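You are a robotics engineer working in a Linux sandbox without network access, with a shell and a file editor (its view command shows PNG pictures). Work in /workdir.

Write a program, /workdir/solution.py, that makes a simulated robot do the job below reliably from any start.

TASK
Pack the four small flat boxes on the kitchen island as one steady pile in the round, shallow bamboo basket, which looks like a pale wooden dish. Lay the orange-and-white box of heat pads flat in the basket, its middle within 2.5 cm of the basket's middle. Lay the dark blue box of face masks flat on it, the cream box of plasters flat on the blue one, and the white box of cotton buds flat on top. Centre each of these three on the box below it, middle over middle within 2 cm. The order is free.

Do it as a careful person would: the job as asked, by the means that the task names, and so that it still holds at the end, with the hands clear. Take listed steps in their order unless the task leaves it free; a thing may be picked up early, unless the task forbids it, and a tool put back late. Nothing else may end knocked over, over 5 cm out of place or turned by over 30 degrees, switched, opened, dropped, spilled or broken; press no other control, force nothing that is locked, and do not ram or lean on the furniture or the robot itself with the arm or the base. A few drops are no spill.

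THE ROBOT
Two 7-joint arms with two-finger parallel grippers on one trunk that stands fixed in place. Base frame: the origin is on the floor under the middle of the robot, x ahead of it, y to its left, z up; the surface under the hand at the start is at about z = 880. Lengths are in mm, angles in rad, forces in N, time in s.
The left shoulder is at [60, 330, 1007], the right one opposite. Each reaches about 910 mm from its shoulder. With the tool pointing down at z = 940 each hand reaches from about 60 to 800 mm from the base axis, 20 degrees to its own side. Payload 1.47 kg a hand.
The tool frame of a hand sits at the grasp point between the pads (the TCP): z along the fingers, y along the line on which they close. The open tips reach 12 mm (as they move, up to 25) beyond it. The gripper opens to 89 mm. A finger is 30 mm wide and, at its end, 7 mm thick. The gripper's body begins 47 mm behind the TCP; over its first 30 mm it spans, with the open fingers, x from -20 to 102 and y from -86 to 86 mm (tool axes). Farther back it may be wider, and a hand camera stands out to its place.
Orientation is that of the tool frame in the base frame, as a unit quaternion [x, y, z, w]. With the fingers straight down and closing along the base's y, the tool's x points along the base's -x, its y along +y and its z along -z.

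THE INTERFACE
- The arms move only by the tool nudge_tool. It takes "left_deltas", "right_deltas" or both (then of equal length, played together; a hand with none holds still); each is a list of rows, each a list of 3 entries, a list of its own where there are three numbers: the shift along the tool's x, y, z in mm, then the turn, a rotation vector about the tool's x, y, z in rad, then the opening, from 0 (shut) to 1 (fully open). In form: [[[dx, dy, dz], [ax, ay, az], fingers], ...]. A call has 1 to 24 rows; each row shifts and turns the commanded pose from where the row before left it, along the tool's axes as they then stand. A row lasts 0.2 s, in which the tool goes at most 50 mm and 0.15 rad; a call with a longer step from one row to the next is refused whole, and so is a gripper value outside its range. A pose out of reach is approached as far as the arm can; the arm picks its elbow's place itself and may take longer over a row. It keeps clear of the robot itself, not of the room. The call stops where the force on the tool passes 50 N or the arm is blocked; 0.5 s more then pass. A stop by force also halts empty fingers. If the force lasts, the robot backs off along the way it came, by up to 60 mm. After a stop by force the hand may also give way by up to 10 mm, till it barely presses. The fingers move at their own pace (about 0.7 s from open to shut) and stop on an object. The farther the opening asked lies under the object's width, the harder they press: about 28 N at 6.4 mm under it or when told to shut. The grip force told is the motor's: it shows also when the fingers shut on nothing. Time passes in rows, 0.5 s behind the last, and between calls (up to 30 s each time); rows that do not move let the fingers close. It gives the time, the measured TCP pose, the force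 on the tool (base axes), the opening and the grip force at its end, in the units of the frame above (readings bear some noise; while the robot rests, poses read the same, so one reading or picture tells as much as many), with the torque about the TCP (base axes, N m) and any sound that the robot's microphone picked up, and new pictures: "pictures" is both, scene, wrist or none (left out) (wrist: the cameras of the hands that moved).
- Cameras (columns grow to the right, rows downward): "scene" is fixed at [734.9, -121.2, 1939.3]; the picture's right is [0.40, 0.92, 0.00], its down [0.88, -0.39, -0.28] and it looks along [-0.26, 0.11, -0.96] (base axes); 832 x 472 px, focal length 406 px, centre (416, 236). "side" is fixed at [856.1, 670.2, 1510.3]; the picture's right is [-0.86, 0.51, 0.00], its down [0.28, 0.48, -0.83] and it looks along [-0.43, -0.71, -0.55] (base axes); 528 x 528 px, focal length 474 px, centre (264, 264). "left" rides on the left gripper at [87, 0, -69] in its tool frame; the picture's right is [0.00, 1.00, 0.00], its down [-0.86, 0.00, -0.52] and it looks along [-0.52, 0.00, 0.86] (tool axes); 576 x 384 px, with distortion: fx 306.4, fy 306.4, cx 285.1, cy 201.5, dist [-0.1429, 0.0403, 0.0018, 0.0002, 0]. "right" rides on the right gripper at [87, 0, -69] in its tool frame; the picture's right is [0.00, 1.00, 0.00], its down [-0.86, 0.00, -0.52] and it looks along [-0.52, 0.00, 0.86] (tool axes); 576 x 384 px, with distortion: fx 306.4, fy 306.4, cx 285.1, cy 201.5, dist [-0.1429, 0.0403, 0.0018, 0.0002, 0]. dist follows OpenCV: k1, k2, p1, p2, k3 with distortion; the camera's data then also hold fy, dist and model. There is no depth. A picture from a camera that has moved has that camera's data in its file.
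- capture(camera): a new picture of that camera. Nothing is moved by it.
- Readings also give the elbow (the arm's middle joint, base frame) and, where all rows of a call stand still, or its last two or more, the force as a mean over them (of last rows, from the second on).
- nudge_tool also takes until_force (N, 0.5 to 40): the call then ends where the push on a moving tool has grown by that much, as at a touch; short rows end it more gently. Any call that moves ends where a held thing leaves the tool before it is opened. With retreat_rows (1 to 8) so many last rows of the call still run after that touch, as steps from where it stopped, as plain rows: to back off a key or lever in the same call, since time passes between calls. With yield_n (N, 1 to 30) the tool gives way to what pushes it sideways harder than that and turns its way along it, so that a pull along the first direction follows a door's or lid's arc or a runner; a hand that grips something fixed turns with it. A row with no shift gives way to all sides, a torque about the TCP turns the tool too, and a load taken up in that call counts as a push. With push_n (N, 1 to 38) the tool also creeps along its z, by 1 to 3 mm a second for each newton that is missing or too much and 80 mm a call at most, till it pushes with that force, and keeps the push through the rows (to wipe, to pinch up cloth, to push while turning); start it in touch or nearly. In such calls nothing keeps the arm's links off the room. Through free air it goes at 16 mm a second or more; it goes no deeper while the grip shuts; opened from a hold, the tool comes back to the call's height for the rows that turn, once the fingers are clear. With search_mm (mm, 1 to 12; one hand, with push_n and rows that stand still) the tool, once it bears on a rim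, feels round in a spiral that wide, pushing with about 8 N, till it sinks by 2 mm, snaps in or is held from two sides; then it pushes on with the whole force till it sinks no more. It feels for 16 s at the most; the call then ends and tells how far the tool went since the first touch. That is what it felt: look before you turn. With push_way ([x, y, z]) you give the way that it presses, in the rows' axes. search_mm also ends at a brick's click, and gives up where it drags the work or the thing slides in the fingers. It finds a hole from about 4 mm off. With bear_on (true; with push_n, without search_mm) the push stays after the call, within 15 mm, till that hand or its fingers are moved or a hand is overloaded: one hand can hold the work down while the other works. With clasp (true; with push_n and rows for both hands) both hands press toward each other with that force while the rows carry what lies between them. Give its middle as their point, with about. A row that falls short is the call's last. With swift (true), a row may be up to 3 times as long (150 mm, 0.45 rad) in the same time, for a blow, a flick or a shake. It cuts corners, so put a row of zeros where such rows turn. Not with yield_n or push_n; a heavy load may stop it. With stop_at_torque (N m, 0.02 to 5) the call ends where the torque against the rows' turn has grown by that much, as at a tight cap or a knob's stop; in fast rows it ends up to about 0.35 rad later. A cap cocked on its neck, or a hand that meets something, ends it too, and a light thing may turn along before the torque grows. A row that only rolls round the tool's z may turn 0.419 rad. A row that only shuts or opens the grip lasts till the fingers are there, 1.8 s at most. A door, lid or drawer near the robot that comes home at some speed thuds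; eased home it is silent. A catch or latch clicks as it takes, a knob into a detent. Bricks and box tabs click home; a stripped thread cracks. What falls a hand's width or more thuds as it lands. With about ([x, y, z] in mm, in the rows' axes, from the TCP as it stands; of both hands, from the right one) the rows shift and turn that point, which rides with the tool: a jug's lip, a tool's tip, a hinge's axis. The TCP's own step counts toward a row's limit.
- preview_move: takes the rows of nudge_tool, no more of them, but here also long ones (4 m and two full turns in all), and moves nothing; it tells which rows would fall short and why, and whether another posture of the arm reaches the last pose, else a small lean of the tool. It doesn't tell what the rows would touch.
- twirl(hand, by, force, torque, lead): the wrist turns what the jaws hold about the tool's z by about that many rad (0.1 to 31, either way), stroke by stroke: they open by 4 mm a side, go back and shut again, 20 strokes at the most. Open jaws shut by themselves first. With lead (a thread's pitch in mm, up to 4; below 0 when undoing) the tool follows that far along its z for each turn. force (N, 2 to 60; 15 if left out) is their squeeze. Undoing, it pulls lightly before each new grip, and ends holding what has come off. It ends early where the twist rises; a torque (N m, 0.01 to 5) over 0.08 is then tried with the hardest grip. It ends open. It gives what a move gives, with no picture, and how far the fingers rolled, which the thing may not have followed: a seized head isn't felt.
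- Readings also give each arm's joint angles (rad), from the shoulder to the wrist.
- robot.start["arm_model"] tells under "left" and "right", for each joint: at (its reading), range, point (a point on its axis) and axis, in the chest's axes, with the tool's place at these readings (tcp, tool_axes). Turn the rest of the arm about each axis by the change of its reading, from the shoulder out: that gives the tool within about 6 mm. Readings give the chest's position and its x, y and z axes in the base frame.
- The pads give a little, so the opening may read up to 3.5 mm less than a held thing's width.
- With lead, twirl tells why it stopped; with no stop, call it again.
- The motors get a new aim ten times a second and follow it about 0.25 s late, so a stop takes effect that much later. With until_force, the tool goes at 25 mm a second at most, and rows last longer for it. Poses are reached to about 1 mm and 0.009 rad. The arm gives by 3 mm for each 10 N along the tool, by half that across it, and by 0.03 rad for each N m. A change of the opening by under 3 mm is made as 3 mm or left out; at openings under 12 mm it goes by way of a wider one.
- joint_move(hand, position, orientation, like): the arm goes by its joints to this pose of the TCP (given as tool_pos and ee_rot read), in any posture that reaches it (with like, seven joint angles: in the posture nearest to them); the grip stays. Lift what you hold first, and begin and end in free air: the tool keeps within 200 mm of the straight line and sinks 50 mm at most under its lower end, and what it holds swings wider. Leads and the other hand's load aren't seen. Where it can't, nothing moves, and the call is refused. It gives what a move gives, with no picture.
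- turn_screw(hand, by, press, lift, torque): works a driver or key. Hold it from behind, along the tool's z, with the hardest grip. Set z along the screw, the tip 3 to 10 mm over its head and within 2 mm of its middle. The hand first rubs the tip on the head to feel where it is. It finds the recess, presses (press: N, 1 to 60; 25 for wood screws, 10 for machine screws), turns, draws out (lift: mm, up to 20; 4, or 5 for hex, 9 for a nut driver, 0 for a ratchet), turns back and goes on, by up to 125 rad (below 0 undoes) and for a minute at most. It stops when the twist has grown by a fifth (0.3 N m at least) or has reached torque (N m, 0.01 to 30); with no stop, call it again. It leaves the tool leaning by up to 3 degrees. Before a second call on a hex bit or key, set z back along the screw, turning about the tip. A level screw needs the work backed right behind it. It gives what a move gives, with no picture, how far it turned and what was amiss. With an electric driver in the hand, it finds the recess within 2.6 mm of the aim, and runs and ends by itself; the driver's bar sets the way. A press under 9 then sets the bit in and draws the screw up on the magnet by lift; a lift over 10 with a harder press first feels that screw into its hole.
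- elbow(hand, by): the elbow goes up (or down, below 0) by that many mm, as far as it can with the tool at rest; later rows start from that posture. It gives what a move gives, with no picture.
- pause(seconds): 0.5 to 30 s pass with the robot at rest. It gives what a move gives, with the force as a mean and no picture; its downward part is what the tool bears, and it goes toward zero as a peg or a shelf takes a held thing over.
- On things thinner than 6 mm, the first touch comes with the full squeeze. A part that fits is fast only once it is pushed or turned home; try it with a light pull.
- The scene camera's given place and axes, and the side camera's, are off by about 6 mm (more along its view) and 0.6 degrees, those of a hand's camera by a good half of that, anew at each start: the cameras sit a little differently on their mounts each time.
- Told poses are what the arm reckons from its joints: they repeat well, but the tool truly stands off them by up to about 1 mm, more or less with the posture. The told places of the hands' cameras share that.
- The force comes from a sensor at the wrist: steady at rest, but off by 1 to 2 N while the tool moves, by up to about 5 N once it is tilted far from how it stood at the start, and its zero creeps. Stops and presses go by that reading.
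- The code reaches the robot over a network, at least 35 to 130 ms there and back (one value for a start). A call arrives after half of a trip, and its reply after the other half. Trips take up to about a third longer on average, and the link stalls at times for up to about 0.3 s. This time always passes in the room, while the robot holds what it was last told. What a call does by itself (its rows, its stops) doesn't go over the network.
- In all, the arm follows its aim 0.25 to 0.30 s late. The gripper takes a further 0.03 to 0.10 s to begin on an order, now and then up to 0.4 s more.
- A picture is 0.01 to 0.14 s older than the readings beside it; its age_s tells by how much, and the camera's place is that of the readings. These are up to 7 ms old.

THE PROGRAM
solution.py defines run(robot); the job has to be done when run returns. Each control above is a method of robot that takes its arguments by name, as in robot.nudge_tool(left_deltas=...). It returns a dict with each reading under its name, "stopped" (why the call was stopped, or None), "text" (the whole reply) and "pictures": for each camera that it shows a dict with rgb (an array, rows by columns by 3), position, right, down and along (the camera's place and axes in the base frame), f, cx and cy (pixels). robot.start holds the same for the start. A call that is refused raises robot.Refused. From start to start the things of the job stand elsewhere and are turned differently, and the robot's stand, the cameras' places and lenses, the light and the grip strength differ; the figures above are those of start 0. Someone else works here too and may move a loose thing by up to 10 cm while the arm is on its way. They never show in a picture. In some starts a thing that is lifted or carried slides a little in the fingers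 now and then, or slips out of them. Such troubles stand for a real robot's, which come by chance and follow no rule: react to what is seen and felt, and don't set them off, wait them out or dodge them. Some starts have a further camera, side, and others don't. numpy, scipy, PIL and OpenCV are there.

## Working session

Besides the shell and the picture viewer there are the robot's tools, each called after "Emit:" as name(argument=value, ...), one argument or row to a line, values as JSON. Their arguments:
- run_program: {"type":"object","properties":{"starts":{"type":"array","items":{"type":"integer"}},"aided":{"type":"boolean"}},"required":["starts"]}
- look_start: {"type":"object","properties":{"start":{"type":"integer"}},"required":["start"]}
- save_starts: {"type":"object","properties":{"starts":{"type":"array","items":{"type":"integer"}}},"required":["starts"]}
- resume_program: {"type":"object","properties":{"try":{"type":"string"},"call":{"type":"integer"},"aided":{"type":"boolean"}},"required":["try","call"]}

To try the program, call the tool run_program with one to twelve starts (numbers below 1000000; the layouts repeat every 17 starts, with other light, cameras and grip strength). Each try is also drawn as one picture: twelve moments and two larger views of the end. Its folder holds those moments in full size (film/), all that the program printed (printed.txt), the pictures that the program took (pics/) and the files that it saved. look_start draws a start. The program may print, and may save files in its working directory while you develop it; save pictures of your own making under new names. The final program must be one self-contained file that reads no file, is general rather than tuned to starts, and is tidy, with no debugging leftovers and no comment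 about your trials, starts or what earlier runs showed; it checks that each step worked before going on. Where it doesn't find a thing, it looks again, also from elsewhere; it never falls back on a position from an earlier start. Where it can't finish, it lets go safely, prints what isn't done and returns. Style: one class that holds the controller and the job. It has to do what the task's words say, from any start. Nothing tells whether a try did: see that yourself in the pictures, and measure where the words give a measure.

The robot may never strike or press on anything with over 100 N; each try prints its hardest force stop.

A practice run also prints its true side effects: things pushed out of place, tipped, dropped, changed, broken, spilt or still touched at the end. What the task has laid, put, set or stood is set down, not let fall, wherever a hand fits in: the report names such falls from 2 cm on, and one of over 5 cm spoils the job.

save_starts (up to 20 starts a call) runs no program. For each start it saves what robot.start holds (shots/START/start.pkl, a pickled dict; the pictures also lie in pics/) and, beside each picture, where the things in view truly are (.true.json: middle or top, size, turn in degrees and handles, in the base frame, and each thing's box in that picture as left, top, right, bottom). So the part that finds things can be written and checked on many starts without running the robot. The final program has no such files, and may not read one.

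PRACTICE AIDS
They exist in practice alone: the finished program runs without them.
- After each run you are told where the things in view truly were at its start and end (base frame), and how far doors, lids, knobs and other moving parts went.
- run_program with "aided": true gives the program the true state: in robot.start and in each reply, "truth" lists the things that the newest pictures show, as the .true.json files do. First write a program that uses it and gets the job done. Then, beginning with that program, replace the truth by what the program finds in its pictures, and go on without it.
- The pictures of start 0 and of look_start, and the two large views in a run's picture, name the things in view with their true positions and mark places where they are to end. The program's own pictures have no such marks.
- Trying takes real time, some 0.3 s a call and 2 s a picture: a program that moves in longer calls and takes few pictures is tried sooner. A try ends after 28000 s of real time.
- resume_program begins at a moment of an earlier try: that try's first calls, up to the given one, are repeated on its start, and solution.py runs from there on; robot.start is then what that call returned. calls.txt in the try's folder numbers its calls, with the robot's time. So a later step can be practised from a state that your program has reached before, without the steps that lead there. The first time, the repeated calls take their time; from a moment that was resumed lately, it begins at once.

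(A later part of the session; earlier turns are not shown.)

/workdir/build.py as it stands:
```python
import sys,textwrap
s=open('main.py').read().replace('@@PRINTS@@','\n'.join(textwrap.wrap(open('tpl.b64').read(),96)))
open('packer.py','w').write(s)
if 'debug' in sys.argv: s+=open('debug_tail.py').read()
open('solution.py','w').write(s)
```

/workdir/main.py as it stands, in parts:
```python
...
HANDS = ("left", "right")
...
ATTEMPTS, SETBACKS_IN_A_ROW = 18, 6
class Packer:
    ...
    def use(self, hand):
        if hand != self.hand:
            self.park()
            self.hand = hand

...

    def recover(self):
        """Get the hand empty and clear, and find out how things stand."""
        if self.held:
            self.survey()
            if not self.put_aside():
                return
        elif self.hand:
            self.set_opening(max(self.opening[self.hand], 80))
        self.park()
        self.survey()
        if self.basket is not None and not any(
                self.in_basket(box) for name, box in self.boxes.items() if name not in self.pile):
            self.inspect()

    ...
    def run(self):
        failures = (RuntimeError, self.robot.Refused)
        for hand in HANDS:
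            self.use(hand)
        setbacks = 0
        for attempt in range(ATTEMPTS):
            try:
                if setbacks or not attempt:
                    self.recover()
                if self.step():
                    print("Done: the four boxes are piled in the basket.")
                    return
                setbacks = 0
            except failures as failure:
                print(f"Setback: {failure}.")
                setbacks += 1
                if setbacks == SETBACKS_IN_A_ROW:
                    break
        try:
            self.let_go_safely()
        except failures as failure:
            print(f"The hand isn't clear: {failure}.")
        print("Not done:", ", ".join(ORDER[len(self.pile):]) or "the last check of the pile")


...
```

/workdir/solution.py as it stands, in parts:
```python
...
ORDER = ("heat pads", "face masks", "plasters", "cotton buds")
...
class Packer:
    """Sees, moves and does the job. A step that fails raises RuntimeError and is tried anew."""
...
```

Emit:
run_program(
  starts=[51,53,54,57,58,59,64,66],
  aided=true,
)

```text
start 51: the program ran to its end; ended at 260 s after 154 calls; force stops 0; side effects: none; picture: runs/029_start51/film.png
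truly, at the start (base frame, mm): heat pads box middle [426.0, 231.0, 894.0], turned 135.0 degrees; fruit basket top [587.0, -7.0, 885.0], turned 135.0 degrees; face masks box middle [315.0, 124.0, 894.0], turned 135.0 degrees; plasters box middle [745.0, -121.0, 894.0], turned 135.0 degrees; cotton buds box middle [754.0, -346.0, 894.0], turned 135.0 degrees; bamboo basket middle [587.0, -7.0, 904.0], turned 135.0 degrees; mandarin peel middle [565.0, 255.0, 884.0], turned 135.0 degrees; carrot top middle [619.0, 202.0, 894.0], turned 175.0 degrees; cabbage core middle [671.0, 149.0, 896.0], turned -145.0 degrees; utensil top drawer middle [481.0, 0.0, 748.0], slid to 0.0 (shut 0.0, open 276.0)
truly, at the end (base frame, mm): heat pads box middle [589.0, -3.0, 899.0], turned 165.0 degrees; fruit basket top [587.0, -7.0, 885.0], turned 135.0 degrees; face masks box middle [591.0, 0.0, 927.0], turned 165.0 degrees; plasters box middle [592.0, 4.0, 955.0], turned 165.0 degrees; cotton buds box middle [590.0, 6.0, 983.0], turned 165.0 degrees; mandarin peel middle [565.0, 255.0, 884.0], turned 135.0 degrees
truly, parts that move: utensil top drawer slides from 0 (shut) to 276 (open) mm: 0 at the start, 0 to 0 on the way, 0 at the end; seasoning top drawer slides from 0 (shut) to 276 (open) mm: 0 at the start, 0 to 0 on the way, 0 at the end; vacuum keeper lid turns from 0 (shut) to 100 (open) degrees: -0 at the start, -0 to -0 on the way, -0 at the end
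TURNED heat pads 29
TURNED face masks -17
TURNED plasters -34
TURNED cotton buds -37
Done: the four boxes are piled in the basket.

start 53: the program ran to its end; ended at 254 s after 156 calls; force stops 0; side effects: none; picture: runs/029_start53/film.png
truly, at the start (base frame, mm): heat pads box middle [290.0, 115.0, 894.0], turned 135.0 degrees; fruit basket top [552.0, 28.0, 885.0], turned 135.0 degrees; face masks box middle [421.0, 185.0, 894.0], turned 135.0 degrees; plasters box middle [772.0, -276.0, 894.0], turned 135.0 degrees; cotton buds box middle [701.0, -86.0, 894.0], turned 135.0 degrees; bamboo basket middle [552.0, 28.0, 904.0], turned 135.0 degrees; mandarin peel middle [530.0, 290.0, 884.0], turned 135.0 degrees; carrot top middle [583.0, 237.0, 894.0], turned 175.0 degrees; cabbage core middle [635.0, 185.0, 896.0], turned -145.0 degrees; utensil top drawer middle [446.0, 35.0, 748.0], slid to 0.0 (shut 0.0, open 276.0); wooden pestle middle [707.0, 184.0, 891.0], turned 143.0 degrees
truly, at the end (base frame, mm): heat pads box middle [551.0, 29.0, 899.0], turned 125.0 degrees; fruit basket top [552.0, 28.0, 885.0], turned 135.0 degrees; face masks box middle [552.0, 29.0, 927.0], turned 124.0 degrees; plasters box middle [552.0, 30.0, 955.0], turned 124.0 degrees; cotton buds box middle [553.0, 32.0, 983.0], turned 124.0 degrees; mandarin peel middle [530.0, 290.0, 884.0], turned 135.0 degrees; carrot top middle [583.0, 237.0, 894.0], turned 175.0 degrees; sesame pot middle [672.0, 481.0, 908.0], turned 135.0 degrees
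truly, parts that move: utensil top drawer slides from 0 (shut) to 276 (open) mm: 0 at the start, 0 to 0 on the way, 0 at the end
TURNED heat pads -8
TURNED face masks -17
TURNED plasters -22
TURNED cotton buds -52
Done: the four boxes are piled in the basket.

start 54: the program ran to its end; ended at 304 s after 172 calls; force stops 0; side effects: none; picture: runs/029_start54/film.png
truly, at the start (base frame, mm): heat pads box middle [311.0, 119.0, 894.0], turned 135.0 degrees; fruit basket top [523.0, -6.0, 885.0], turned 133.0 degrees; face masks box middle [469.0, 190.0, 894.0], turned 135.0 degrees; plasters box middle [698.0, -315.0, 894.0], turned 135.0 degrees; cotton buds box middle [651.0, -222.0, 894.0], turned 135.0 degrees; bamboo basket middle [523.0, -6.0, 904.0], turned 133.0 degrees; carrot top middle [583.0, 237.0, 894.0], turned 175.0 degrees; mandarin peel middle [530.0, 290.0, 884.0], turned 135.0 degrees; cabbage core middle [635.0, 185.0, 896.0], turned -145.0 degrees; utensil top drawer middle [446.0, 35.0, 748.0], slid to 0.0 (shut 0.0, open 276.0); wooden pestle middle [707.0, 184.0, 891.0], turned 143.0 degrees; radish grating dish middle [742.0, 57.0, 892.0], turned 135.0 degrees
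truly, at the end (base frame, mm): heat pads box middle [523.0, -3.0, 899.0], turned 160.0 degrees; fruit basket top [523.0, -6.0, 885.0], turned 133.0 degrees; face masks box middle [524.0, -5.0, 927.0], turned -20.0 degrees; plasters box middle [522.0, -3.0, 955.0], turned -20.0 degrees; cotton buds box middle [522.0, -2.0, 983.0], turned -20.0 degrees; mandarin peel middle [530.0, 290.0, 884.0], turned 135.0 degrees; carrot top middle [583.0, 237.0, 894.0], turned 175.0 degrees
truly, parts that move: utensil top drawer slides from 0 (shut) to 276 (open) mm: 0 at the start, 0 to 0 on the way, 0 at the end; utensil second drawer slides from 0 (shut) to 276 (open) mm: 0 at the start, 0 to 0 on the way, 0 at the end; seasoning top drawer slides from 0 (shut) to 276 (open) mm: 0 at the start, 0 to 0 on the way, 0 at the end; vacuum keeper lid turns from 0 (shut) to 100 (open) degrees: -0 at the start, -0 to -0 on the way, -0 at the end
TURNED heat pads 26
TURNED face masks -63
TURNED plasters 71
TURNED cotton buds 67
Setback: the heat pads slipped out of the fingers.
Done: the four boxes are piled in the basket.

start 57: the program ran to its end; ended at 255 s after 149 calls; force stops 0; side effects: none; picture: runs/029_start57/film.png
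truly, at the start (base frame, mm): heat pads box middle [339.0, 153.0, 894.0], turned 135.0 degrees; fruit basket top [540.0, -53.0, 885.0], turned -135.0 degrees; face masks box middle [485.0, 199.0, 894.0], turned 135.0 degrees; plasters box middle [755.0, -236.0, 894.0], turned 135.0 degrees; cotton buds box middle [595.0, -245.0, 894.0], turned 135.0 degrees; mandarin peel middle [565.0, 255.0, 884.0], turned 135.0 degrees; carrot top middle [619.0, 202.0, 894.0], turned 175.0 degrees; bamboo basket middle [540.0, -53.0, 904.0], turned -135.0 degrees; cabbage core middle [671.0, 149.0, 896.0], turned -145.0 degrees; utensil top drawer middle [481.0, 0.0, 748.0], slid to 0.0 (shut 0.0, open 276.0); wooden pestle middle [742.0, 148.0, 891.0], turned 143.0 degrees
truly, at the end (base frame, mm): heat pads box middle [541.0, -54.0, 899.0], turned 38.0 degrees; fruit basket top [540.0, -53.0, 885.0], turned -135.0 degrees; face masks box middle [543.0, -56.0, 927.0], turned -142.0 degrees; plasters box middle [545.0, -58.0, 955.0], turned 38.0 degrees; cotton buds box middle [547.0, -60.0, 983.0], turned 38.0 degrees; mandarin peel middle [565.0, 255.0, 884.0], turned 135.0 degrees
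truly, parts that move: utensil top drawer slides from 0 (shut) to 276 (open) mm: 0 at the start, 0 to 0 on the way, 0 at the end
TURNED heat pads 84
TURNED face masks 50
TURNED plasters -28
TURNED cotton buds -83
Done: the four boxes are piled in the basket.

start 58: the program ran to its end; ended at 265 s after 161 calls; force stops 0; side effects: none; picture: runs/029_start58/film.png
truly, at the start (base frame, mm): heat pads box middle [334.0, 71.0, 894.0], turned 135.0 degrees; fruit basket top [534.0, -74.0, 885.0], turned 140.0 degrees; face masks box middle [400.0, 165.0, 894.0], turned 135.0 degrees; plasters box middle [637.0, -233.0, 894.0], turned 135.0 degrees; cotton buds box middle [723.0, -281.0, 894.0], turned 135.0 degrees; bamboo basket middle [534.0, -74.0, 904.0], turned 140.0 degrees; mandarin peel middle [565.0, 255.0, 884.0], turned 135.0 degrees; carrot top middle [619.0, 202.0, 894.0], turned 175.0 degrees; cabbage core middle [671.0, 149.0, 896.0], turned -145.0 degrees; utensil top drawer middle [481.0, 0.0, 748.0], slid to 0.0 (shut 0.0, open 276.0)
truly, at the end (base frame, mm): heat pads box middle [535.0, -74.0, 899.0], turned 141.0 degrees; fruit basket top [534.0, -74.0, 885.0], turned 140.0 degrees; face masks box middle [535.0, -77.0, 927.0], turned -39.0 degrees; plasters box middle [538.0, -75.0, 955.0], turned 141.0 degrees; cotton buds box middle [539.0, -73.0, 983.0], turned 141.0 degrees; mandarin peel middle [565.0, 255.0, 884.0], turned 135.0 degrees
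truly, parts that move: utensil top drawer slides from 0 (shut) to 276 (open) mm: 0 at the start, 0 to 0 on the way, 0 at the end; utensil second drawer slides from 0 (shut) to 276 (open) mm: 0 at the start, 0 to 0 on the way, 0 at the end; seasoning top drawer slides from 0 (shut) to 276 (open) mm: 0 at the start, 0 to 0 on the way, 0 at the end
TURNED heat pads 9
TURNED face masks 74
TURNED plasters -34
TURNED cotton buds 30
Done: the four boxes are piled in the basket.

start 59: the program ran to its end; ended at 250 s after 150 calls; force stops 0; side effects: none; picture: runs/029_start59/film.png
truly, at the start (base frame, mm): heat pads box middle [376.0, 98.0, 894.0], turned 135.0 degrees; fruit basket top [552.0, 28.0, 885.0], turned 135.0 degrees; face masks box middle [421.0, 212.0, 894.0], turned 135.0 degrees; plasters box middle [640.0, -261.0, 894.0], turned 135.0 degrees; cotton buds box middle [789.0, -274.0, 894.0], turned 135.0 degrees; mandarin peel middle [530.0, 290.0, 884.0], turned 135.0 degrees; bamboo basket middle [552.0, 28.0, 904.0], turned 135.0 degrees; carrot top middle [583.0, 237.0, 894.0], turned 175.0 degrees; cabbage core middle [635.0, 185.0, 896.0], turned -145.0 degrees; utensil top drawer middle [446.0, 35.0, 748.0], slid to 0.0 (shut 0.0, open 276.0); wooden pestle middle [707.0, 184.0, 891.0], turned 143.0 degrees
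truly, at the end (base frame, mm): heat pads box middle [553.0, 28.0, 899.0], turned 68.0 degrees; fruit basket top [552.0, 28.0, 885.0], turned 135.0 degrees; face masks box middle [555.0, 28.0, 927.0], turned 68.0 degrees; plasters box middle [555.0, 28.0, 955.0], turned -113.0 degrees; cotton buds box middle [557.0, 28.0, 983.0], turned 67.0 degrees; mandarin peel middle [530.0, 290.0, 884.0], turned 135.0 degrees; carrot top middle [583.0, 237.0, 894.0], turned 175.0 degrees; sesame pot middle [672.0, 481.0, 908.0], turned 135.0 degrees
truly, parts that move: utensil top drawer slides from 0 (shut) to 276 (open) mm: 0 at the start, 0 to 0 on the way, 0 at the end
TURNED heat pads -67
TURNED face masks -23
TURNED plasters 80
TURNED cotton buds -66
Done: the four boxes are piled in the basket.

start 64: the program ran to its end; ended at 279 s after 154 calls; force stops 0; side effects: none; picture: runs/029_start64/film.png
truly, at the start (base frame, mm): heat pads box middle [310.0, 24.0, 894.0], turned 135.0 degrees; fruit basket top [552.0, -25.0, 885.0], turned -46.0 degrees; face masks box middle [418.0, 87.0, 894.0], turned 135.0 degrees; plasters box middle [754.0, -286.0, 894.0], turned 135.0 degrees; cotton buds box middle [668.0, -214.0, 894.0], turned 135.0 degrees; bamboo basket middle [552.0, -25.0, 904.0], turned -46.0 degrees; mandarin peel middle [565.0, 255.0, 884.0], turned 135.0 degrees; carrot top middle [619.0, 202.0, 894.0], turned 175.0 degrees; cabbage core middle [671.0, 149.0, 896.0], turned -145.0 degrees
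truly, at the end (base frame, mm): heat pads box middle [551.0, -23.0, 899.0], turned -2.0 degrees; fruit basket top [552.0, -25.0, 885.0], turned -46.0 degrees; face masks box middle [552.0, -22.0, 927.0], turned 178.0 degrees; plasters box middle [552.0, -25.0, 955.0], turned -2.0 degrees; cotton buds box middle [552.0, -29.0, 983.0], turned 178.0 degrees; mandarin peel middle [565.0, 255.0, 884.0], turned 135.0 degrees
truly, parts that move: utensil top drawer slides from 0 (shut) to 276 (open) mm: 0 at the start, 0 to 0 on the way, 0 at the end; utensil second drawer slides from 0 (shut) to 276 (open) mm: 0 at the start, 0 to 0 on the way, 0 at the end; seasoning top drawer slides from 0 (shut) to 276 (open) mm: 0 at the start, 0 to 0 on the way, 0 at the end
TURNED heat pads 43
TURNED face masks -21
TURNED plasters -52
TURNED cotton buds 87
Done: the four boxes are piled in the basket.

start 66: the program ran to its end; ended at 253 s after 148 calls; force stops 0; side effects: none; picture: runs/029_start66/film.png
truly, at the start (base frame, mm): heat pads box middle [370.0, 175.0, 894.0], turned 135.0 degrees; fruit basket top [587.0, 64.0, 885.0], turned 135.0 degrees; face masks box middle [464.0, 348.0, 894.0], turned 135.0 degrees; plasters box middle [861.0, -153.0, 894.0], turned 135.0 degrees; cotton buds box middle [748.0, -225.0, 894.0], turned 135.0 degrees; bamboo basket middle [587.0, 64.0, 904.0], turned 135.0 degrees; mandarin peel middle [565.0, 325.0, 884.0], turned 135.0 degrees; carrot top middle [619.0, 272.0, 894.0], turned 175.0 degrees; cabbage core middle [671.0, 220.0, 896.0], turned -145.0 degrees; utensil top drawer middle [481.0, 71.0, 748.0], slid to 0.0 (shut 0.0, open 276.0)
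truly, at the end (base frame, mm): heat pads box middle [589.0, 63.0, 899.0], turned 119.0 degrees; fruit basket top [587.0, 64.0, 885.0], turned 135.0 degrees; face masks box middle [590.0, 66.0, 927.0], turned 119.0 degrees; plasters box middle [591.0, 66.0, 955.0], turned 119.0 degrees; cotton buds box middle [591.0, 67.0, 983.0], turned 119.0 degrees; mandarin peel middle [565.0, 325.0, 884.0], turned 135.0 degrees; carrot top middle [619.0, 272.0, 894.0], turned 175.0 degrees
truly, parts that move: utensil top drawer slides from 0 (shut) to 276 (open) mm: 0 at the start, 0 to 0 on the way, 0 at the end; vacuum keeper lid turns from 0 (shut) to 100 (open) degrees: -0 at the start, -0 to -0 on the way, -0 at the end; vacuum pump slides from 0 (shut) to 34 (open) mm: -0 at the start, -0 to -0 on the way, -0 at the end; release valve button slides from 0 (shut) to 3 (open) mm: -0 at the start, -0 to -0 on the way, -0 at the end
TURNED heat pads -16
TURNED face masks 28
TURNED plasters -20
TURNED cotton buds -16
Done: the four boxes are piled in the basket.
```

```bash
cd /workdir && cat > shift_tail.py <<'E'


_run = run
def run(robot):
    import os, re
    seed = int(re.search(r'start(\d+)', os.getcwd()).group(1))
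    rng = np.random.default_rng(seed + 5)
    k = seed % 4; a = rng.uniform(0, 2 * np.pi); d = rng.uniform(35, 100) * np.array([np.cos(a), np.sin(a), 0])
    done = []
    pick = Packer.pick
    def new_pick(self, name):
        pick(self, name)
        if name == ORDER[k] and not done:
            done.append(1)
            self.basket = self.basket + d
            for n in self.pile: self.boxes[n]['centre'] = self.boxes[n]['centre'] + d
            print('SHIFTED belief at', name, np.round(d))
    Packer.pick = new_pick
    _run(robot)
E
python3 build.py debug && cat shift_tail.py >> solution.py
```

```text
(no output)
```

Emit:
run_program(
  starts=[68,69,70,71,72,73,74,75],
  aided=true,
)

```text
start 68: the program ran to its end; ended at 143 s after 87 calls; force stops 0; side effects: none; picture: runs/030_start68/film.png
truly, at the start (base frame, mm): heat pads box middle [426.0, 231.0, 894.0], turned 135.0 degrees; fruit basket top [587.0, -7.0, 885.0], turned 135.0 degrees; face masks box middle [315.0, 124.0, 894.0], turned 135.0 degrees; plasters box middle [745.0, -121.0, 894.0], turned 135.0 degrees; cotton buds box middle [754.0, -346.0, 894.0], turned 135.0 degrees; mandarin peel middle [565.0, 255.0, 884.0], turned 135.0 degrees; bamboo basket middle [587.0, -7.0, 904.0], turned 135.0 degrees; carrot top middle [619.0, 202.0, 894.0], turned 175.0 degrees; cabbage core middle [671.0, 149.0, 896.0], turned -145.0 degrees; utensil top drawer middle [481.0, 0.0, 748.0], slid to 0.0 (shut 0.0, open 276.0); wooden pestle middle [742.0, 148.0, 891.0], turned 143.0 degrees
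truly, at the end (base frame, mm): heat pads box middle [589.0, -7.0, 899.0], turned 135.0 degrees; fruit basket top [587.0, -7.0, 885.0], turned 135.0 degrees; face masks box middle [591.0, -6.0, 927.0], turned 135.0 degrees; plasters box middle [593.0, -3.0, 955.0], turned 135.0 degrees; cotton buds box middle [594.0, -3.0, 983.0], turned 135.0 degrees; mandarin peel middle [565.0, 255.0, 884.0], turned 135.0 degrees
truly, parts that move: utensil top drawer slides from 0 (shut) to 276 (open) mm: 0 at the start, 0 to 0 on the way, 0 at the end; utensil second drawer slides from 0 (shut) to 276 (open) mm: 0 at the start, 0 to 0 on the way, 0 at the end; seasoning top drawer slides from 0 (shut) to 276 (open) mm: 0 at the start, 0 to 0 on the way, 0 at the end; release valve button slides from 0 (shut) to 3 (open) mm: -0 at the start, -0 to -0 on the way, -0 at the end; vacuum keeper lid turns from 0 (shut) to 100 (open) degrees: -0 at the start, -0 to -0 on the way, -0 at the end; vacuum pump slides from 0 (shut) to 34 (open) mm: -0 at the start, -0 to -0 on the way, -0 at the end
SHIFTED belief at heat pads [-55.   3.   0.]
Done: the four boxes are piled in the basket.

start 69: the program ran to its end; ended at 182 s after 112 calls; force stops 0; side effects: none; picture: runs/030_start69/film.png
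truly, at the start (base frame, mm): heat pads box middle [284.0, 123.0, 894.0], turned 135.0 degrees; fruit basket top [489.0, -32.0, 885.0], turned -137.0 degrees; face masks box middle [405.0, 163.0, 894.0], turned 135.0 degrees; plasters box middle [748.0, -158.0, 894.0], turned 135.0 degrees; cotton buds box middle [702.0, -299.0, 894.0], turned 135.0 degrees; bamboo basket middle [489.0, -32.0, 904.0], turned -137.0 degrees; mandarin peel middle [530.0, 290.0, 884.0], turned 135.0 degrees; carrot top middle [583.0, 237.0, 894.0], turned 175.0 degrees; cabbage core middle [635.0, 185.0, 896.0], turned -145.0 degrees; utensil top drawer middle [446.0, 35.0, 748.0], slid to 0.0 (shut 0.0, open 276.0)
truly, at the end (base frame, mm): heat pads box middle [492.0, -30.0, 899.0], turned 135.0 degrees; fruit basket top [489.0, -32.0, 885.0], turned -137.0 degrees; face masks box middle [494.0, -26.0, 927.0], turned 135.0 degrees; plasters box middle [494.0, -25.0, 955.0], turned 135.0 degrees; cotton buds box middle [496.0, -22.0, 983.0], turned 135.0 degrees; mandarin peel middle [530.0, 290.0, 884.0], turned 135.0 degrees; carrot top middle [583.0, 237.0, 894.0], turned 175.0 degrees; sesame pot middle [672.0, 481.0, 908.0], turned 135.0 degrees
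truly, parts that move: utensil top drawer slides from 0 (shut) to 276 (open) mm: 0 at the start, 0 to 0 on the way, 0 at the end; utensil second drawer slides from 0 (shut) to 276 (open) mm: 0 at the start, 0 to 0 on the way, 0 at the end; seasoning top drawer slides from 0 (shut) to 276 (open) mm: 0 at the start, 0 to 0 on the way, 0 at the end; vacuum pump slides from 0 (shut) to 34 (open) mm: -0 at the start, -0 to -0 on the way, -0 at the end; vacuum keeper lid turns from 0 (shut) to 100 (open) degrees: -0 at the start, -0 to -0 on the way, -0 at the end
SHIFTED belief at face masks [ 54. -42.   0.]
Setback: what the face masks are to lie on isn't seen in its place.
Done: the four boxes are piled in the basket.

start 70: the program ran to its end; ended at 183 s after 114 calls; force stops 0; side effects: none; picture: runs/030_start70/film.png
truly, at the start (base frame, mm): heat pads box middle [290.0, 115.0, 894.0], turned 135.0 degrees; fruit basket top [552.0, 28.0, 885.0], turned 135.0 degrees; face masks box middle [421.0, 185.0, 894.0], turned 135.0 degrees; plasters box middle [772.0, -276.0, 894.0], turned 135.0 degrees; cotton buds box middle [701.0, -86.0, 894.0], turned 135.0 degrees; mandarin peel middle [530.0, 290.0, 884.0], turned 135.0 degrees; bamboo basket middle [552.0, 28.0, 904.0], turned 135.0 degrees; carrot top middle [583.0, 237.0, 894.0], turned 175.0 degrees; cabbage core middle [635.0, 185.0, 896.0], turned -145.0 degrees; utensil top drawer middle [446.0, 35.0, 748.0], slid to 0.0 (shut 0.0, open 276.0); wooden pestle middle [707.0, 184.0, 891.0], turned 143.0 degrees
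truly, at the end (base frame, mm): heat pads box middle [553.0, 26.0, 899.0], turned 134.0 degrees; fruit basket top [552.0, 28.0, 885.0], turned 135.0 degrees; face masks box middle [554.0, 26.0, 927.0], turned 135.0 degrees; plasters box middle [556.0, 27.0, 955.0], turned 134.0 degrees; cotton buds box middle [558.0, 29.0, 983.0], turned 135.0 degrees; mandarin peel middle [530.0, 290.0, 884.0], turned 135.0 degrees; carrot top middle [583.0, 237.0, 894.0], turned 175.0 degrees; sesame pot middle [672.0, 481.0, 908.0], turned 135.0 degrees
truly, parts that move: utensil top drawer slides from 0 (shut) to 276 (open) mm: 0 at the start, 0 to 0 on the way, 0 at the end; seasoning top drawer slides from 0 (shut) to 276 (open) mm: 0 at the start, 0 to 0 on the way, 0 at the end; vacuum keeper lid turns from 0 (shut) to 100 (open) degrees: -0 at the start, -0 to -0 on the way, -0 at the end
SHIFTED belief at plasters [10. 44.  0.]
Setback: what the plasters are to lie on isn't seen in its place.
Done: the four boxes are piled in the basket.

start 71: the program ran to its end; ended at 183 s after 113 calls; force stops 0; side effects: none; picture: runs/030_start71/film.png
truly, at the start (base frame, mm): heat pads box middle [311.0, 119.0, 894.0], turned 135.0 degrees; fruit basket top [523.0, -6.0, 885.0], turned 133.0 degrees; face masks box middle [469.0, 190.0, 894.0], turned 135.0 degrees; plasters box middle [698.0, -315.0, 894.0], turned 135.0 degrees; cotton buds box middle [651.0, -222.0, 894.0], turned 135.0 degrees; bamboo basket middle [523.0, -6.0, 904.0], turned 133.0 degrees; carrot top middle [583.0, 237.0, 894.0], turned 175.0 degrees; mandarin peel middle [530.0, 290.0, 884.0], turned 135.0 degrees; cabbage core middle [635.0, 185.0, 896.0],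 turned -145.0 degrees; utensil top drawer middle [446.0, 35.0, 748.0], slid to 0.0 (shut 0.0, open 276.0)
truly, at the end (base frame, mm): heat pads box middle [522.0, -5.0, 899.0], turned 135.0 degrees; fruit basket top [523.0, -6.0, 885.0], turned 133.0 degrees; face masks box middle [523.0, -4.0, 927.0], turned 136.0 degrees; plasters box middle [526.0, 0.0, 955.0], turned 135.0 degrees; cotton buds box middle [526.0, 2.0, 983.0], turned 135.0 degrees; mandarin peel middle [530.0, 290.0, 884.0], turned 135.0 degrees; carrot top middle [583.0, 237.0, 894.0], turned 175.0 degrees; sesame pot middle [672.0, 481.0, 908.0], turned 135.0 degrees
truly, parts that move: utensil top drawer slides from 0 (shut) to 276 (open) mm: 0 at the start, 0 to 0 on the way, 0 at the end; utensil second drawer slides from 0 (shut) to 276 (open) mm: 0 at the start, 0 to 0 on the way, 0 at the end; seasoning top drawer slides from 0 (shut) to 276 (open) mm: 0 at the start, 0 to 0 on the way, 0 at the end; release valve button slides from 0 (shut) to 3 (open) mm: -0 at the start, -0 to -0 on the way, -0 at the end; vacuum keeper lid turns from 0 (shut) to 100 (open) degrees: -0 at the start, -0 to -0 on the way, -0 at the end; vacuum pump slides from 0 (shut) to 34 (open) mm: -0 at the start, -0 to -0 on the way, -0 at the end
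SHIFTED belief at cotton buds [ 34. -93.   0.]
Setback: what the cotton buds are to lie on isn't seen in its place.
Done: the four boxes are piled in the basket.

start 72: the program ran to its end; ended at 184 s after 105 calls; force stops 0; side effects: none; picture: runs/030_start72/film.png
truly, at the start (base frame, mm): heat pads box middle [341.0, 79.0, 894.0], turned 135.0 degrees; fruit basket top [538.0, -101.0, 885.0], turned -66.0 degrees; face masks box middle [441.0, 151.0, 894.0], turned 135.0 degrees; plasters box middle [793.0, -157.0, 894.0], turned 135.0 degrees; cotton buds box middle [677.0, -331.0, 894.0], turned 135.0 degrees; bamboo basket middle [538.0, -101.0, 904.0], turned -66.0 degrees; mandarin peel middle [565.0, 255.0, 884.0], turned 135.0 degrees; carrot top middle [619.0, 202.0, 894.0], turned 175.0 degrees; cabbage core middle [671.0, 149.0, 896.0], turned -145.0 degrees
truly, at the end (base frame, mm): heat pads box middle [542.0, -101.0, 899.0], turned 134.0 degrees; fruit basket top [538.0, -101.0, 885.0], turned -66.0 degrees; face masks box middle [544.0, -100.0, 927.0], turned 134.0 degrees; plasters box middle [544.0, -99.0, 955.0], turned 134.0 degrees; cotton buds box middle [547.0, -98.0, 983.0], turned 134.0 degrees; mandarin peel middle [565.0, 255.0, 884.0], turned 135.0 degrees
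truly, parts that move: utensil top drawer slides from 0 (shut) to 276 (open) mm: 0 at the start, 0 to 0 on the way, 0 at the end; utensil second drawer slides from 0 (shut) to 276 (open) mm: 0 at the start, 0 to 0 on the way, 0 at the end; seasoning top drawer slides from 0 (shut) to 276 (open) mm: 0 at the start, 0 to 0 on the way, 0 at the end; seasoning middle drawer slides from 0 (shut) to 276 (open) mm: 0 at the start, 0 to 0 on the way, 0 at the end
SHIFTED belief at heat pads [ 16. -69.   0.]
Setback: the place for the heat pads is out of reach.
Done: the four boxes are piled in the basket.

start 73: the program ran to its end; ended at 193 s after 119 calls; force stops 0; side effects: none; picture: runs/030_start73/film.png
truly, at the start (base frame, mm): heat pads box middle [275.0, 138.0, 894.0], turned 135.0 degrees; fruit basket top [546.0, 41.0, 885.0], turned 40.0 degrees; face masks box middle [349.0, 81.0, 894.0], turned 135.0 degrees; plasters box middle [770.0, -90.0, 894.0], turned 135.0 degrees; cotton buds box middle [693.0, -185.0, 894.0], turned 135.0 degrees; bamboo basket middle [546.0, 41.0, 904.0], turned 40.0 degrees; mandarin peel middle [565.0, 325.0, 884.0], turned 135.0 degrees; carrot top middle [619.0, 272.0, 894.0], turned 175.0 degrees; cabbage core middle [671.0, 220.0, 896.0], turned -145.0 degrees; utensil top drawer middle [481.0, 71.0, 748.0], slid to 0.0 (shut 0.0, open 276.0); wooden pestle middle [742.0, 219.0, 891.0], turned 143.0 degrees
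truly, at the end (base frame, mm): heat pads box middle [548.0, 44.0, 899.0], turned 133.0 degrees; fruit basket top [546.0, 41.0, 885.0], turned 40.0 degrees; face masks box middle [549.0, 48.0, 927.0], turned 133.0 degrees; plasters box middle [550.0, 48.0, 955.0], turned 133.0 degrees; cotton buds box middle [551.0, 50.0, 983.0], turned 132.0 degrees; mandarin peel middle [565.0, 325.0, 884.0], turned 135.0 degrees; carrot top middle [619.0, 272.0, 894.0], turned 175.0 degrees
truly, parts that move: utensil top drawer slides from 0 (shut) to 276 (open) mm: 0 at the start, 0 to 0 on the way, 0 at the end; utensil second drawer slides from 0 (shut) to 276 (open) mm: 0 at the start, 0 to 0 on the way, 0 at the end; seasoning top drawer slides from 0 (shut) to 276 (open) mm: 0 at the start, 0 to 0 on the way, 0 at the end; vacuum keeper lid turns from 0 (shut) to 100 (open) degrees: -0 at the start, -0 to -0 on the way, -0 at the end
SHIFTED belief at face masks [-82.  46.   0.]
Setback: what the face masks are to lie on isn't seen in its place.
Done: the four boxes are piled in the basket.

start 74: the program ran to its end; ended at 160 s after 99 calls; force stops 0; side effects: none; picture: runs/030_start74/film.png
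truly, at the start (base frame, mm): heat pads box middle [339.0, 153.0, 894.0], turned 135.0 degrees; fruit basket top [540.0, -53.0, 885.0], turned -135.0 degrees; face masks box middle [485.0, 199.0, 894.0], turned 135.0 degrees; plasters box middle [755.0, -236.0, 894.0], turned 135.0 degrees; cotton buds box middle [595.0, -245.0, 894.0], turned 135.0 degrees; bamboo basket middle [540.0, -53.0, 904.0], turned -135.0 degrees; mandarin peel middle [565.0, 255.0, 884.0], turned 135.0 degrees; carrot top middle [619.0, 202.0, 894.0], turned 175.0 degrees; cabbage core middle [671.0, 149.0, 896.0], turned -145.0 degrees
truly, at the end (base frame, mm): heat pads box middle [539.0, -49.0, 899.0], turned 136.0 degrees; fruit basket top [540.0, -53.0, 885.0], turned -135.0 degrees; face masks box middle [539.0, -47.0, 927.0], turned 135.0 degrees; plasters box middle [540.0, -47.0, 955.0], turned 135.0 degrees; cotton buds box middle [541.0, -46.0, 983.0], turned 135.0 degrees; mandarin peel middle [565.0, 255.0, 884.0], turned 135.0 degrees
truly, parts that move: utensil top drawer slides from 0 (shut) to 276 (open) mm: 0 at the start, 0 to 0 on the way, 0 at the end; seasoning top drawer slides from 0 (shut) to 276 (open) mm: 0 at the start, 0 to 0 on the way, 0 at the end; vacuum keeper lid turns from 0 (shut) to 100 (open) degrees: -0 at the start, -0 to -0 on the way, -0 at the end
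SHIFTED belief at plasters [ 35. -19.   0.]
Setback: the plasters slipped out of the fingers.
Done: the four boxes are piled in the basket.

start 75: the program ran to its end; ended at 181 s after 113 calls; force stops 0; side effects: none; picture: runs/030_start75/film.png
truly, at the start (base frame, mm): heat pads box middle [334.0, 71.0, 894.0], turned 135.0 degrees; fruit basket top [534.0, -74.0, 885.0], turned 140.0 degrees; face masks box middle [400.0, 165.0, 894.0], turned 135.0 degrees; plasters box middle [637.0, -233.0, 894.0], turned 135.0 degrees; cotton buds box middle [723.0, -281.0, 894.0], turned 135.0 degrees; bamboo basket middle [534.0, -74.0, 904.0], turned 140.0 degrees; mandarin peel middle [565.0, 255.0, 884.0], turned 135.0 degrees; carrot top middle [619.0, 202.0, 894.0], turned 175.0 degrees; cabbage core middle [671.0, 149.0, 896.0], turned -145.0 degrees
truly, at the end (base frame, mm): heat pads box middle [538.0, -70.0, 899.0], turned 135.0 degrees; fruit basket top [534.0, -74.0, 885.0], turned 140.0 degrees; face masks box middle [539.0, -68.0, 927.0], turned 135.0 degrees; plasters box middle [539.0, -66.0, 955.0], turned 134.0 degrees; cotton buds box middle [541.0, -64.0, 983.0], turned 134.0 degrees; mandarin peel middle [565.0, 255.0, 884.0], turned 135.0 degrees
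truly, parts that move: utensil top drawer slides from 0 (shut) to 276 (open) mm: 0 at the start, 0 to 0 on the way, 0 at the end; utensil second drawer slides from 0 (shut) to 276 (open) mm: 0 at the start, 0 to 0 on the way, 0 at the end; seasoning top drawer slides from 0 (shut) to 276 (open) mm: 0 at the start, 0 to 0 on the way, 0 at the end
SHIFTED belief at cotton buds [ -3. -36.   0.]
Setback: what the cotton buds are to lie on isn't seen in its place.
Done: the four boxes are piled in the basket.
```

```bash
cd /workdir && python3 - <<'E'
s=open('main.py').read()
old='''        for hand in HANDS:
            self.use(hand)
        setbacks = 0
        for attempt in range(ATTEMPTS):
            try:
                if setbacks or not attempt:
                    self.recover()
'''
new='''        setbacks = 0
        for attempt in range(ATTEMPTS):
            try:
                if not attempt:
                    self.begin()
                elif setbacks:
                    self.recover()
'''
assert old in s
s=s.replace(old,new)
old='''    def recover(self):
'''
new='''    def begin(self):
        """Take both arms out of the overhead camera's way, and find the things."""
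        for hand in HANDS:
            self.use(hand)
        self.recover()

    def recover(self):
'''
s=s.replace(old,new)
open('main.py','w').write(s)
E
python3 build.py; python3 -m pyflakes solution.py 2>&1 | head; awk '{ if (length($0)>100) c++; if (length($0)>m) m=length($0) } END {print c, m}' solution.py; awk 'length($0)>105 {print NR": "length($0)": "$0}' solution.py; wc solution.py
python3 - <<'E'
import ast,re
src=open('/workdir/solution.py').read(); t=ast.parse(src)
names=[n.name for c in t.body if isinstance(c,ast.ClassDef) for n in c.body if isinstance(n,ast.FunctionDef)]
print('unused methods',[n for n in names if len(re.findall(r'\.'+n+r'\b',src))==0])
consts=[x.id for n in t.body if isinstance(n,ast.Assign) for tg in n.targets for x in ast.walk(tg) if isinstance(x,ast.Name)]
print('unused consts',[c for c in consts if len(re.findall(r'\b'+c+r'\b',src))<2])
print('classes',[c.name for c in t.body if isinstance(c,ast.ClassDef)], 'funcs',[c.name for c in t.body if isinstance(c,ast.FunctionDef)])
E
grep -nE 'open\(|truth|pickle|trial|debug|import ' solution.py; grep -n '#' solution.py | cut -c1-140
```

```text
python3.13: No module named pyflakes
36 113
371: 110:                 slopes = np.array([seen(found + d) - seen(found - d) for d in 0.3 * np.eye(len(moves))]) / 0.6
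422: 106:         guesses = [guess for plane in planes if plane[:, 2] @ sight > 0.4 for offset in range(-56, 85, 28)
423: 110:                    for guess in self.guesses(view, name, middle + offset * plane[:, 2], (130, 130), plane, 1)]
433: 107:         return self.find_box(view, box["name"], box["centre"] + plane[:, 2] * HALF[2], (half, half), plane)
648: 111:             raise RuntimeError("the basket isn't found" if self.basket is None else f"the {name} aren't found")
656: 106:         hand, frame, _ = self.choose_hand(dict(rough, frame=self.turn("z", self.heading(rough["frame"]))))
662: 107:             looks += [(np.r_[top[:2], BASKET_TOP] + aside * outward, heading, 150) for aside in (220, 160)]
735: 106:         """The best hand for a box, the box's frame as that hand meets it, and the grasp in that frame."""
767: 106:         """Ways to slide a box, within its own footprint, that give the fingers room at the wanted box."""
874: 108:                          frame=grasp.T @ self.turn("z", 0 if box["frame"][:, 0] @ frame[:, 0] > 0 else 180))
897: 111:             self.held.update(centre=rotation.T @ (best["centre"] - position), frame=rotation.T @ best["frame"])
902: 107:         """The tool's pose that has the held box in a frame, with the middle of its underside at bottom."""
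927: 109:         if not self.readings["stopped"] or self.corners(self.held_box())[:, 2].min() > bottom[2] + slack + 2:
938: 113:                                if self.hand_room((position, rotation), opening, box["name"]) > 2), OPENINGS[-1]))
955: 109:             if self.still_there(view, self.boxes[self.pile[-1]]) if self.pile else self.glimpse_basket(view):
 1082  6117 55573 solution.py
unused methods ['__init__']
unused consts []
classes ['Packer'] funcs ['run']
10:import base64
11:import itertools
13:import cv2
14:import numpy as np
15:from scipy.spatial.transform import Rotation
25:# The four printed tops side by side, as a grey PNG at 2 mm a pixel.
54:# The band of detail, in print pixels, that each stage of a fit goes by.
62:# From shoulder to wrist: as far as poses are planned, and as far as the arm is ever stretched.
65:# How far the tips reach beyond the TCP, by opening.
67:# A finger's height over its tip, its thickness and its half width there.
71:# Edges of a finger's outline as its camera sees them, with y counted from the pad.
111:    # Geometry
178:    # Pictures
262:    # Finding the basket
300:    # Finding the boxes
439:    # Moving
596:    # Keeping track of the things
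711:    # Taking a box
876:    # Laying a box
1001:    # The job
```

```bash
cd /workdir && cp main.py main_v6.py && awk 'length($0)>100 {print NR": "$0}' main.py
```

```text
147:         points = pose[0] + np.vstack([*self.finger_points(opening), BODY, BODY * (1, -1, 1)]) @ pose[1].T
212:         pixels = np.stack([view["cx"] + view["f"] * x, view["cy"] + view.get("fy", view["f"]) * y], -1)
304:         scores = np.array([cv2.matchTemplate(field, self.pattern(name, t), cv2.TM_CCORR) for t in turns])
334:             return box["centre"] + shift, Rotation.from_rotvec(turn / HALF[0]).as_matrix() @ box["frame"]
347:             model = self.contrast(self.prints[name], weight, np.hypot(blur, 0.25 * pixel), shade, 0.03)
349:                 slopes = np.array([seen(found + d) - seen(found - d) for d in 0.3 * np.eye(len(moves))]) / 0.6
376:         level = self.fit(view, dict(box, frame=self.turn("z", self.heading(box["frame"]))), LEVEL_MOVE)
379:         floor = (BASKET_FLOOR if self.basket is not None and self.in_basket(level) else TABLE) + HALF[2]
400:         guesses = [guess for plane in planes if plane[:, 2] @ sight > 0.4 for offset in range(-56, 85, 28)
401:                    for guess in self.guesses(view, name, middle + offset * plane[:, 2], (130, 130), plane, 1)]
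411:         return self.find_box(view, box["name"], box["centre"] + plane[:, 2] * HALF[2], (half, half), plane)
452:         rows = [[np.array(shift).tolist(), np.array(turn).tolist(), fingers] for shift, turn in rows]
465:         """Rows that lead straight from pose to pose, step mm at a time, with the elbow kept bent."""
522:         return abs(self.width() - HELD_WIDTH) < 3.5 and self.readings[self.hand + "_grasp_force"] > 3
615:                   ((540, 0), (350, 120), (480, 280), (700, -200), (540, -260), (780, -30), (760, -400))]
626:             raise RuntimeError("the basket isn't found" if self.basket is None else f"the {name} aren't found")
634:         hand, frame, _ = self.choose_hand(dict(rough, frame=self.turn("z", self.heading(rough["frame"]))))
640:             looks += [(np.r_[top[:2], BASKET_TOP] + aside * outward, heading, 150) for aside in (220, 160)]
664:         return self.lean(box["frame"]) < 4 and abs(offset[2]) < 7 and np.hypot(*offset[:2]) < CENTRED
674:             view = self.look_at(np.r_[point[:2], max(point[2], BASKET_TOP)], heading + swing, distance)
704:         """The steepest grasp in a box's frame with which a hand reaches these points and the basket."""
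713:         """The best hand for a box, the box's frame as that hand meets it, and the grasp in that frame."""
739:                            opening / 2 - HALF[1], 7 if fits > 1.5 else fits - 1.5, spare + LEAST_ROOM)
745:         """Ways to slide a box, within its own footprint, that give the fingers room at the wanted box."""
752:             free = all(self.gaps(outline + shift * part, name).min() >= now - 1 for part in (0.5, 1))
852:                          frame=grasp.T @ self.turn("z", 0 if box["frame"][:, 0] @ frame[:, 0] > 0 else 180))
866:         moves = np.array([np.r_[x, 0, 0, 0], np.r_[y, 0, 0, 0], np.r_[z, 0, 0, 0], np.r_[0, 0, 0, y]])
870:                          frame=Rotation.from_rotvec(np.radians(swing) * y).as_matrix() @ box["frame"])
875:             self.held.update(centre=rotation.T @ (best["centre"] - position), frame=rotation.T @ best["frame"])
880:         """The tool's pose that has the held box in a frame, with the middle of its underside at bottom."""
905:         if not self.readings["stopped"] or self.corners(self.held_box())[:, 2].min() > bottom[2] + slack + 2:
916:                                if self.hand_room((position, rotation), opening, box["name"]) > 2), OPENINGS[-1]))
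926:         """Look past the held box, from a few places; tell whether what it is to lie on is in order."""
933:             if self.still_there(view, self.boxes[self.pile[-1]]) if self.pile else self.glimpse_basket(view):
938:         """Lay the held box. A support that stays hidden after a fresh look at it is found by touch."""
970:                 places.append((room - 0.01 * self.apart(bottom, self.pose()[0]), room, bottom, frame))
```

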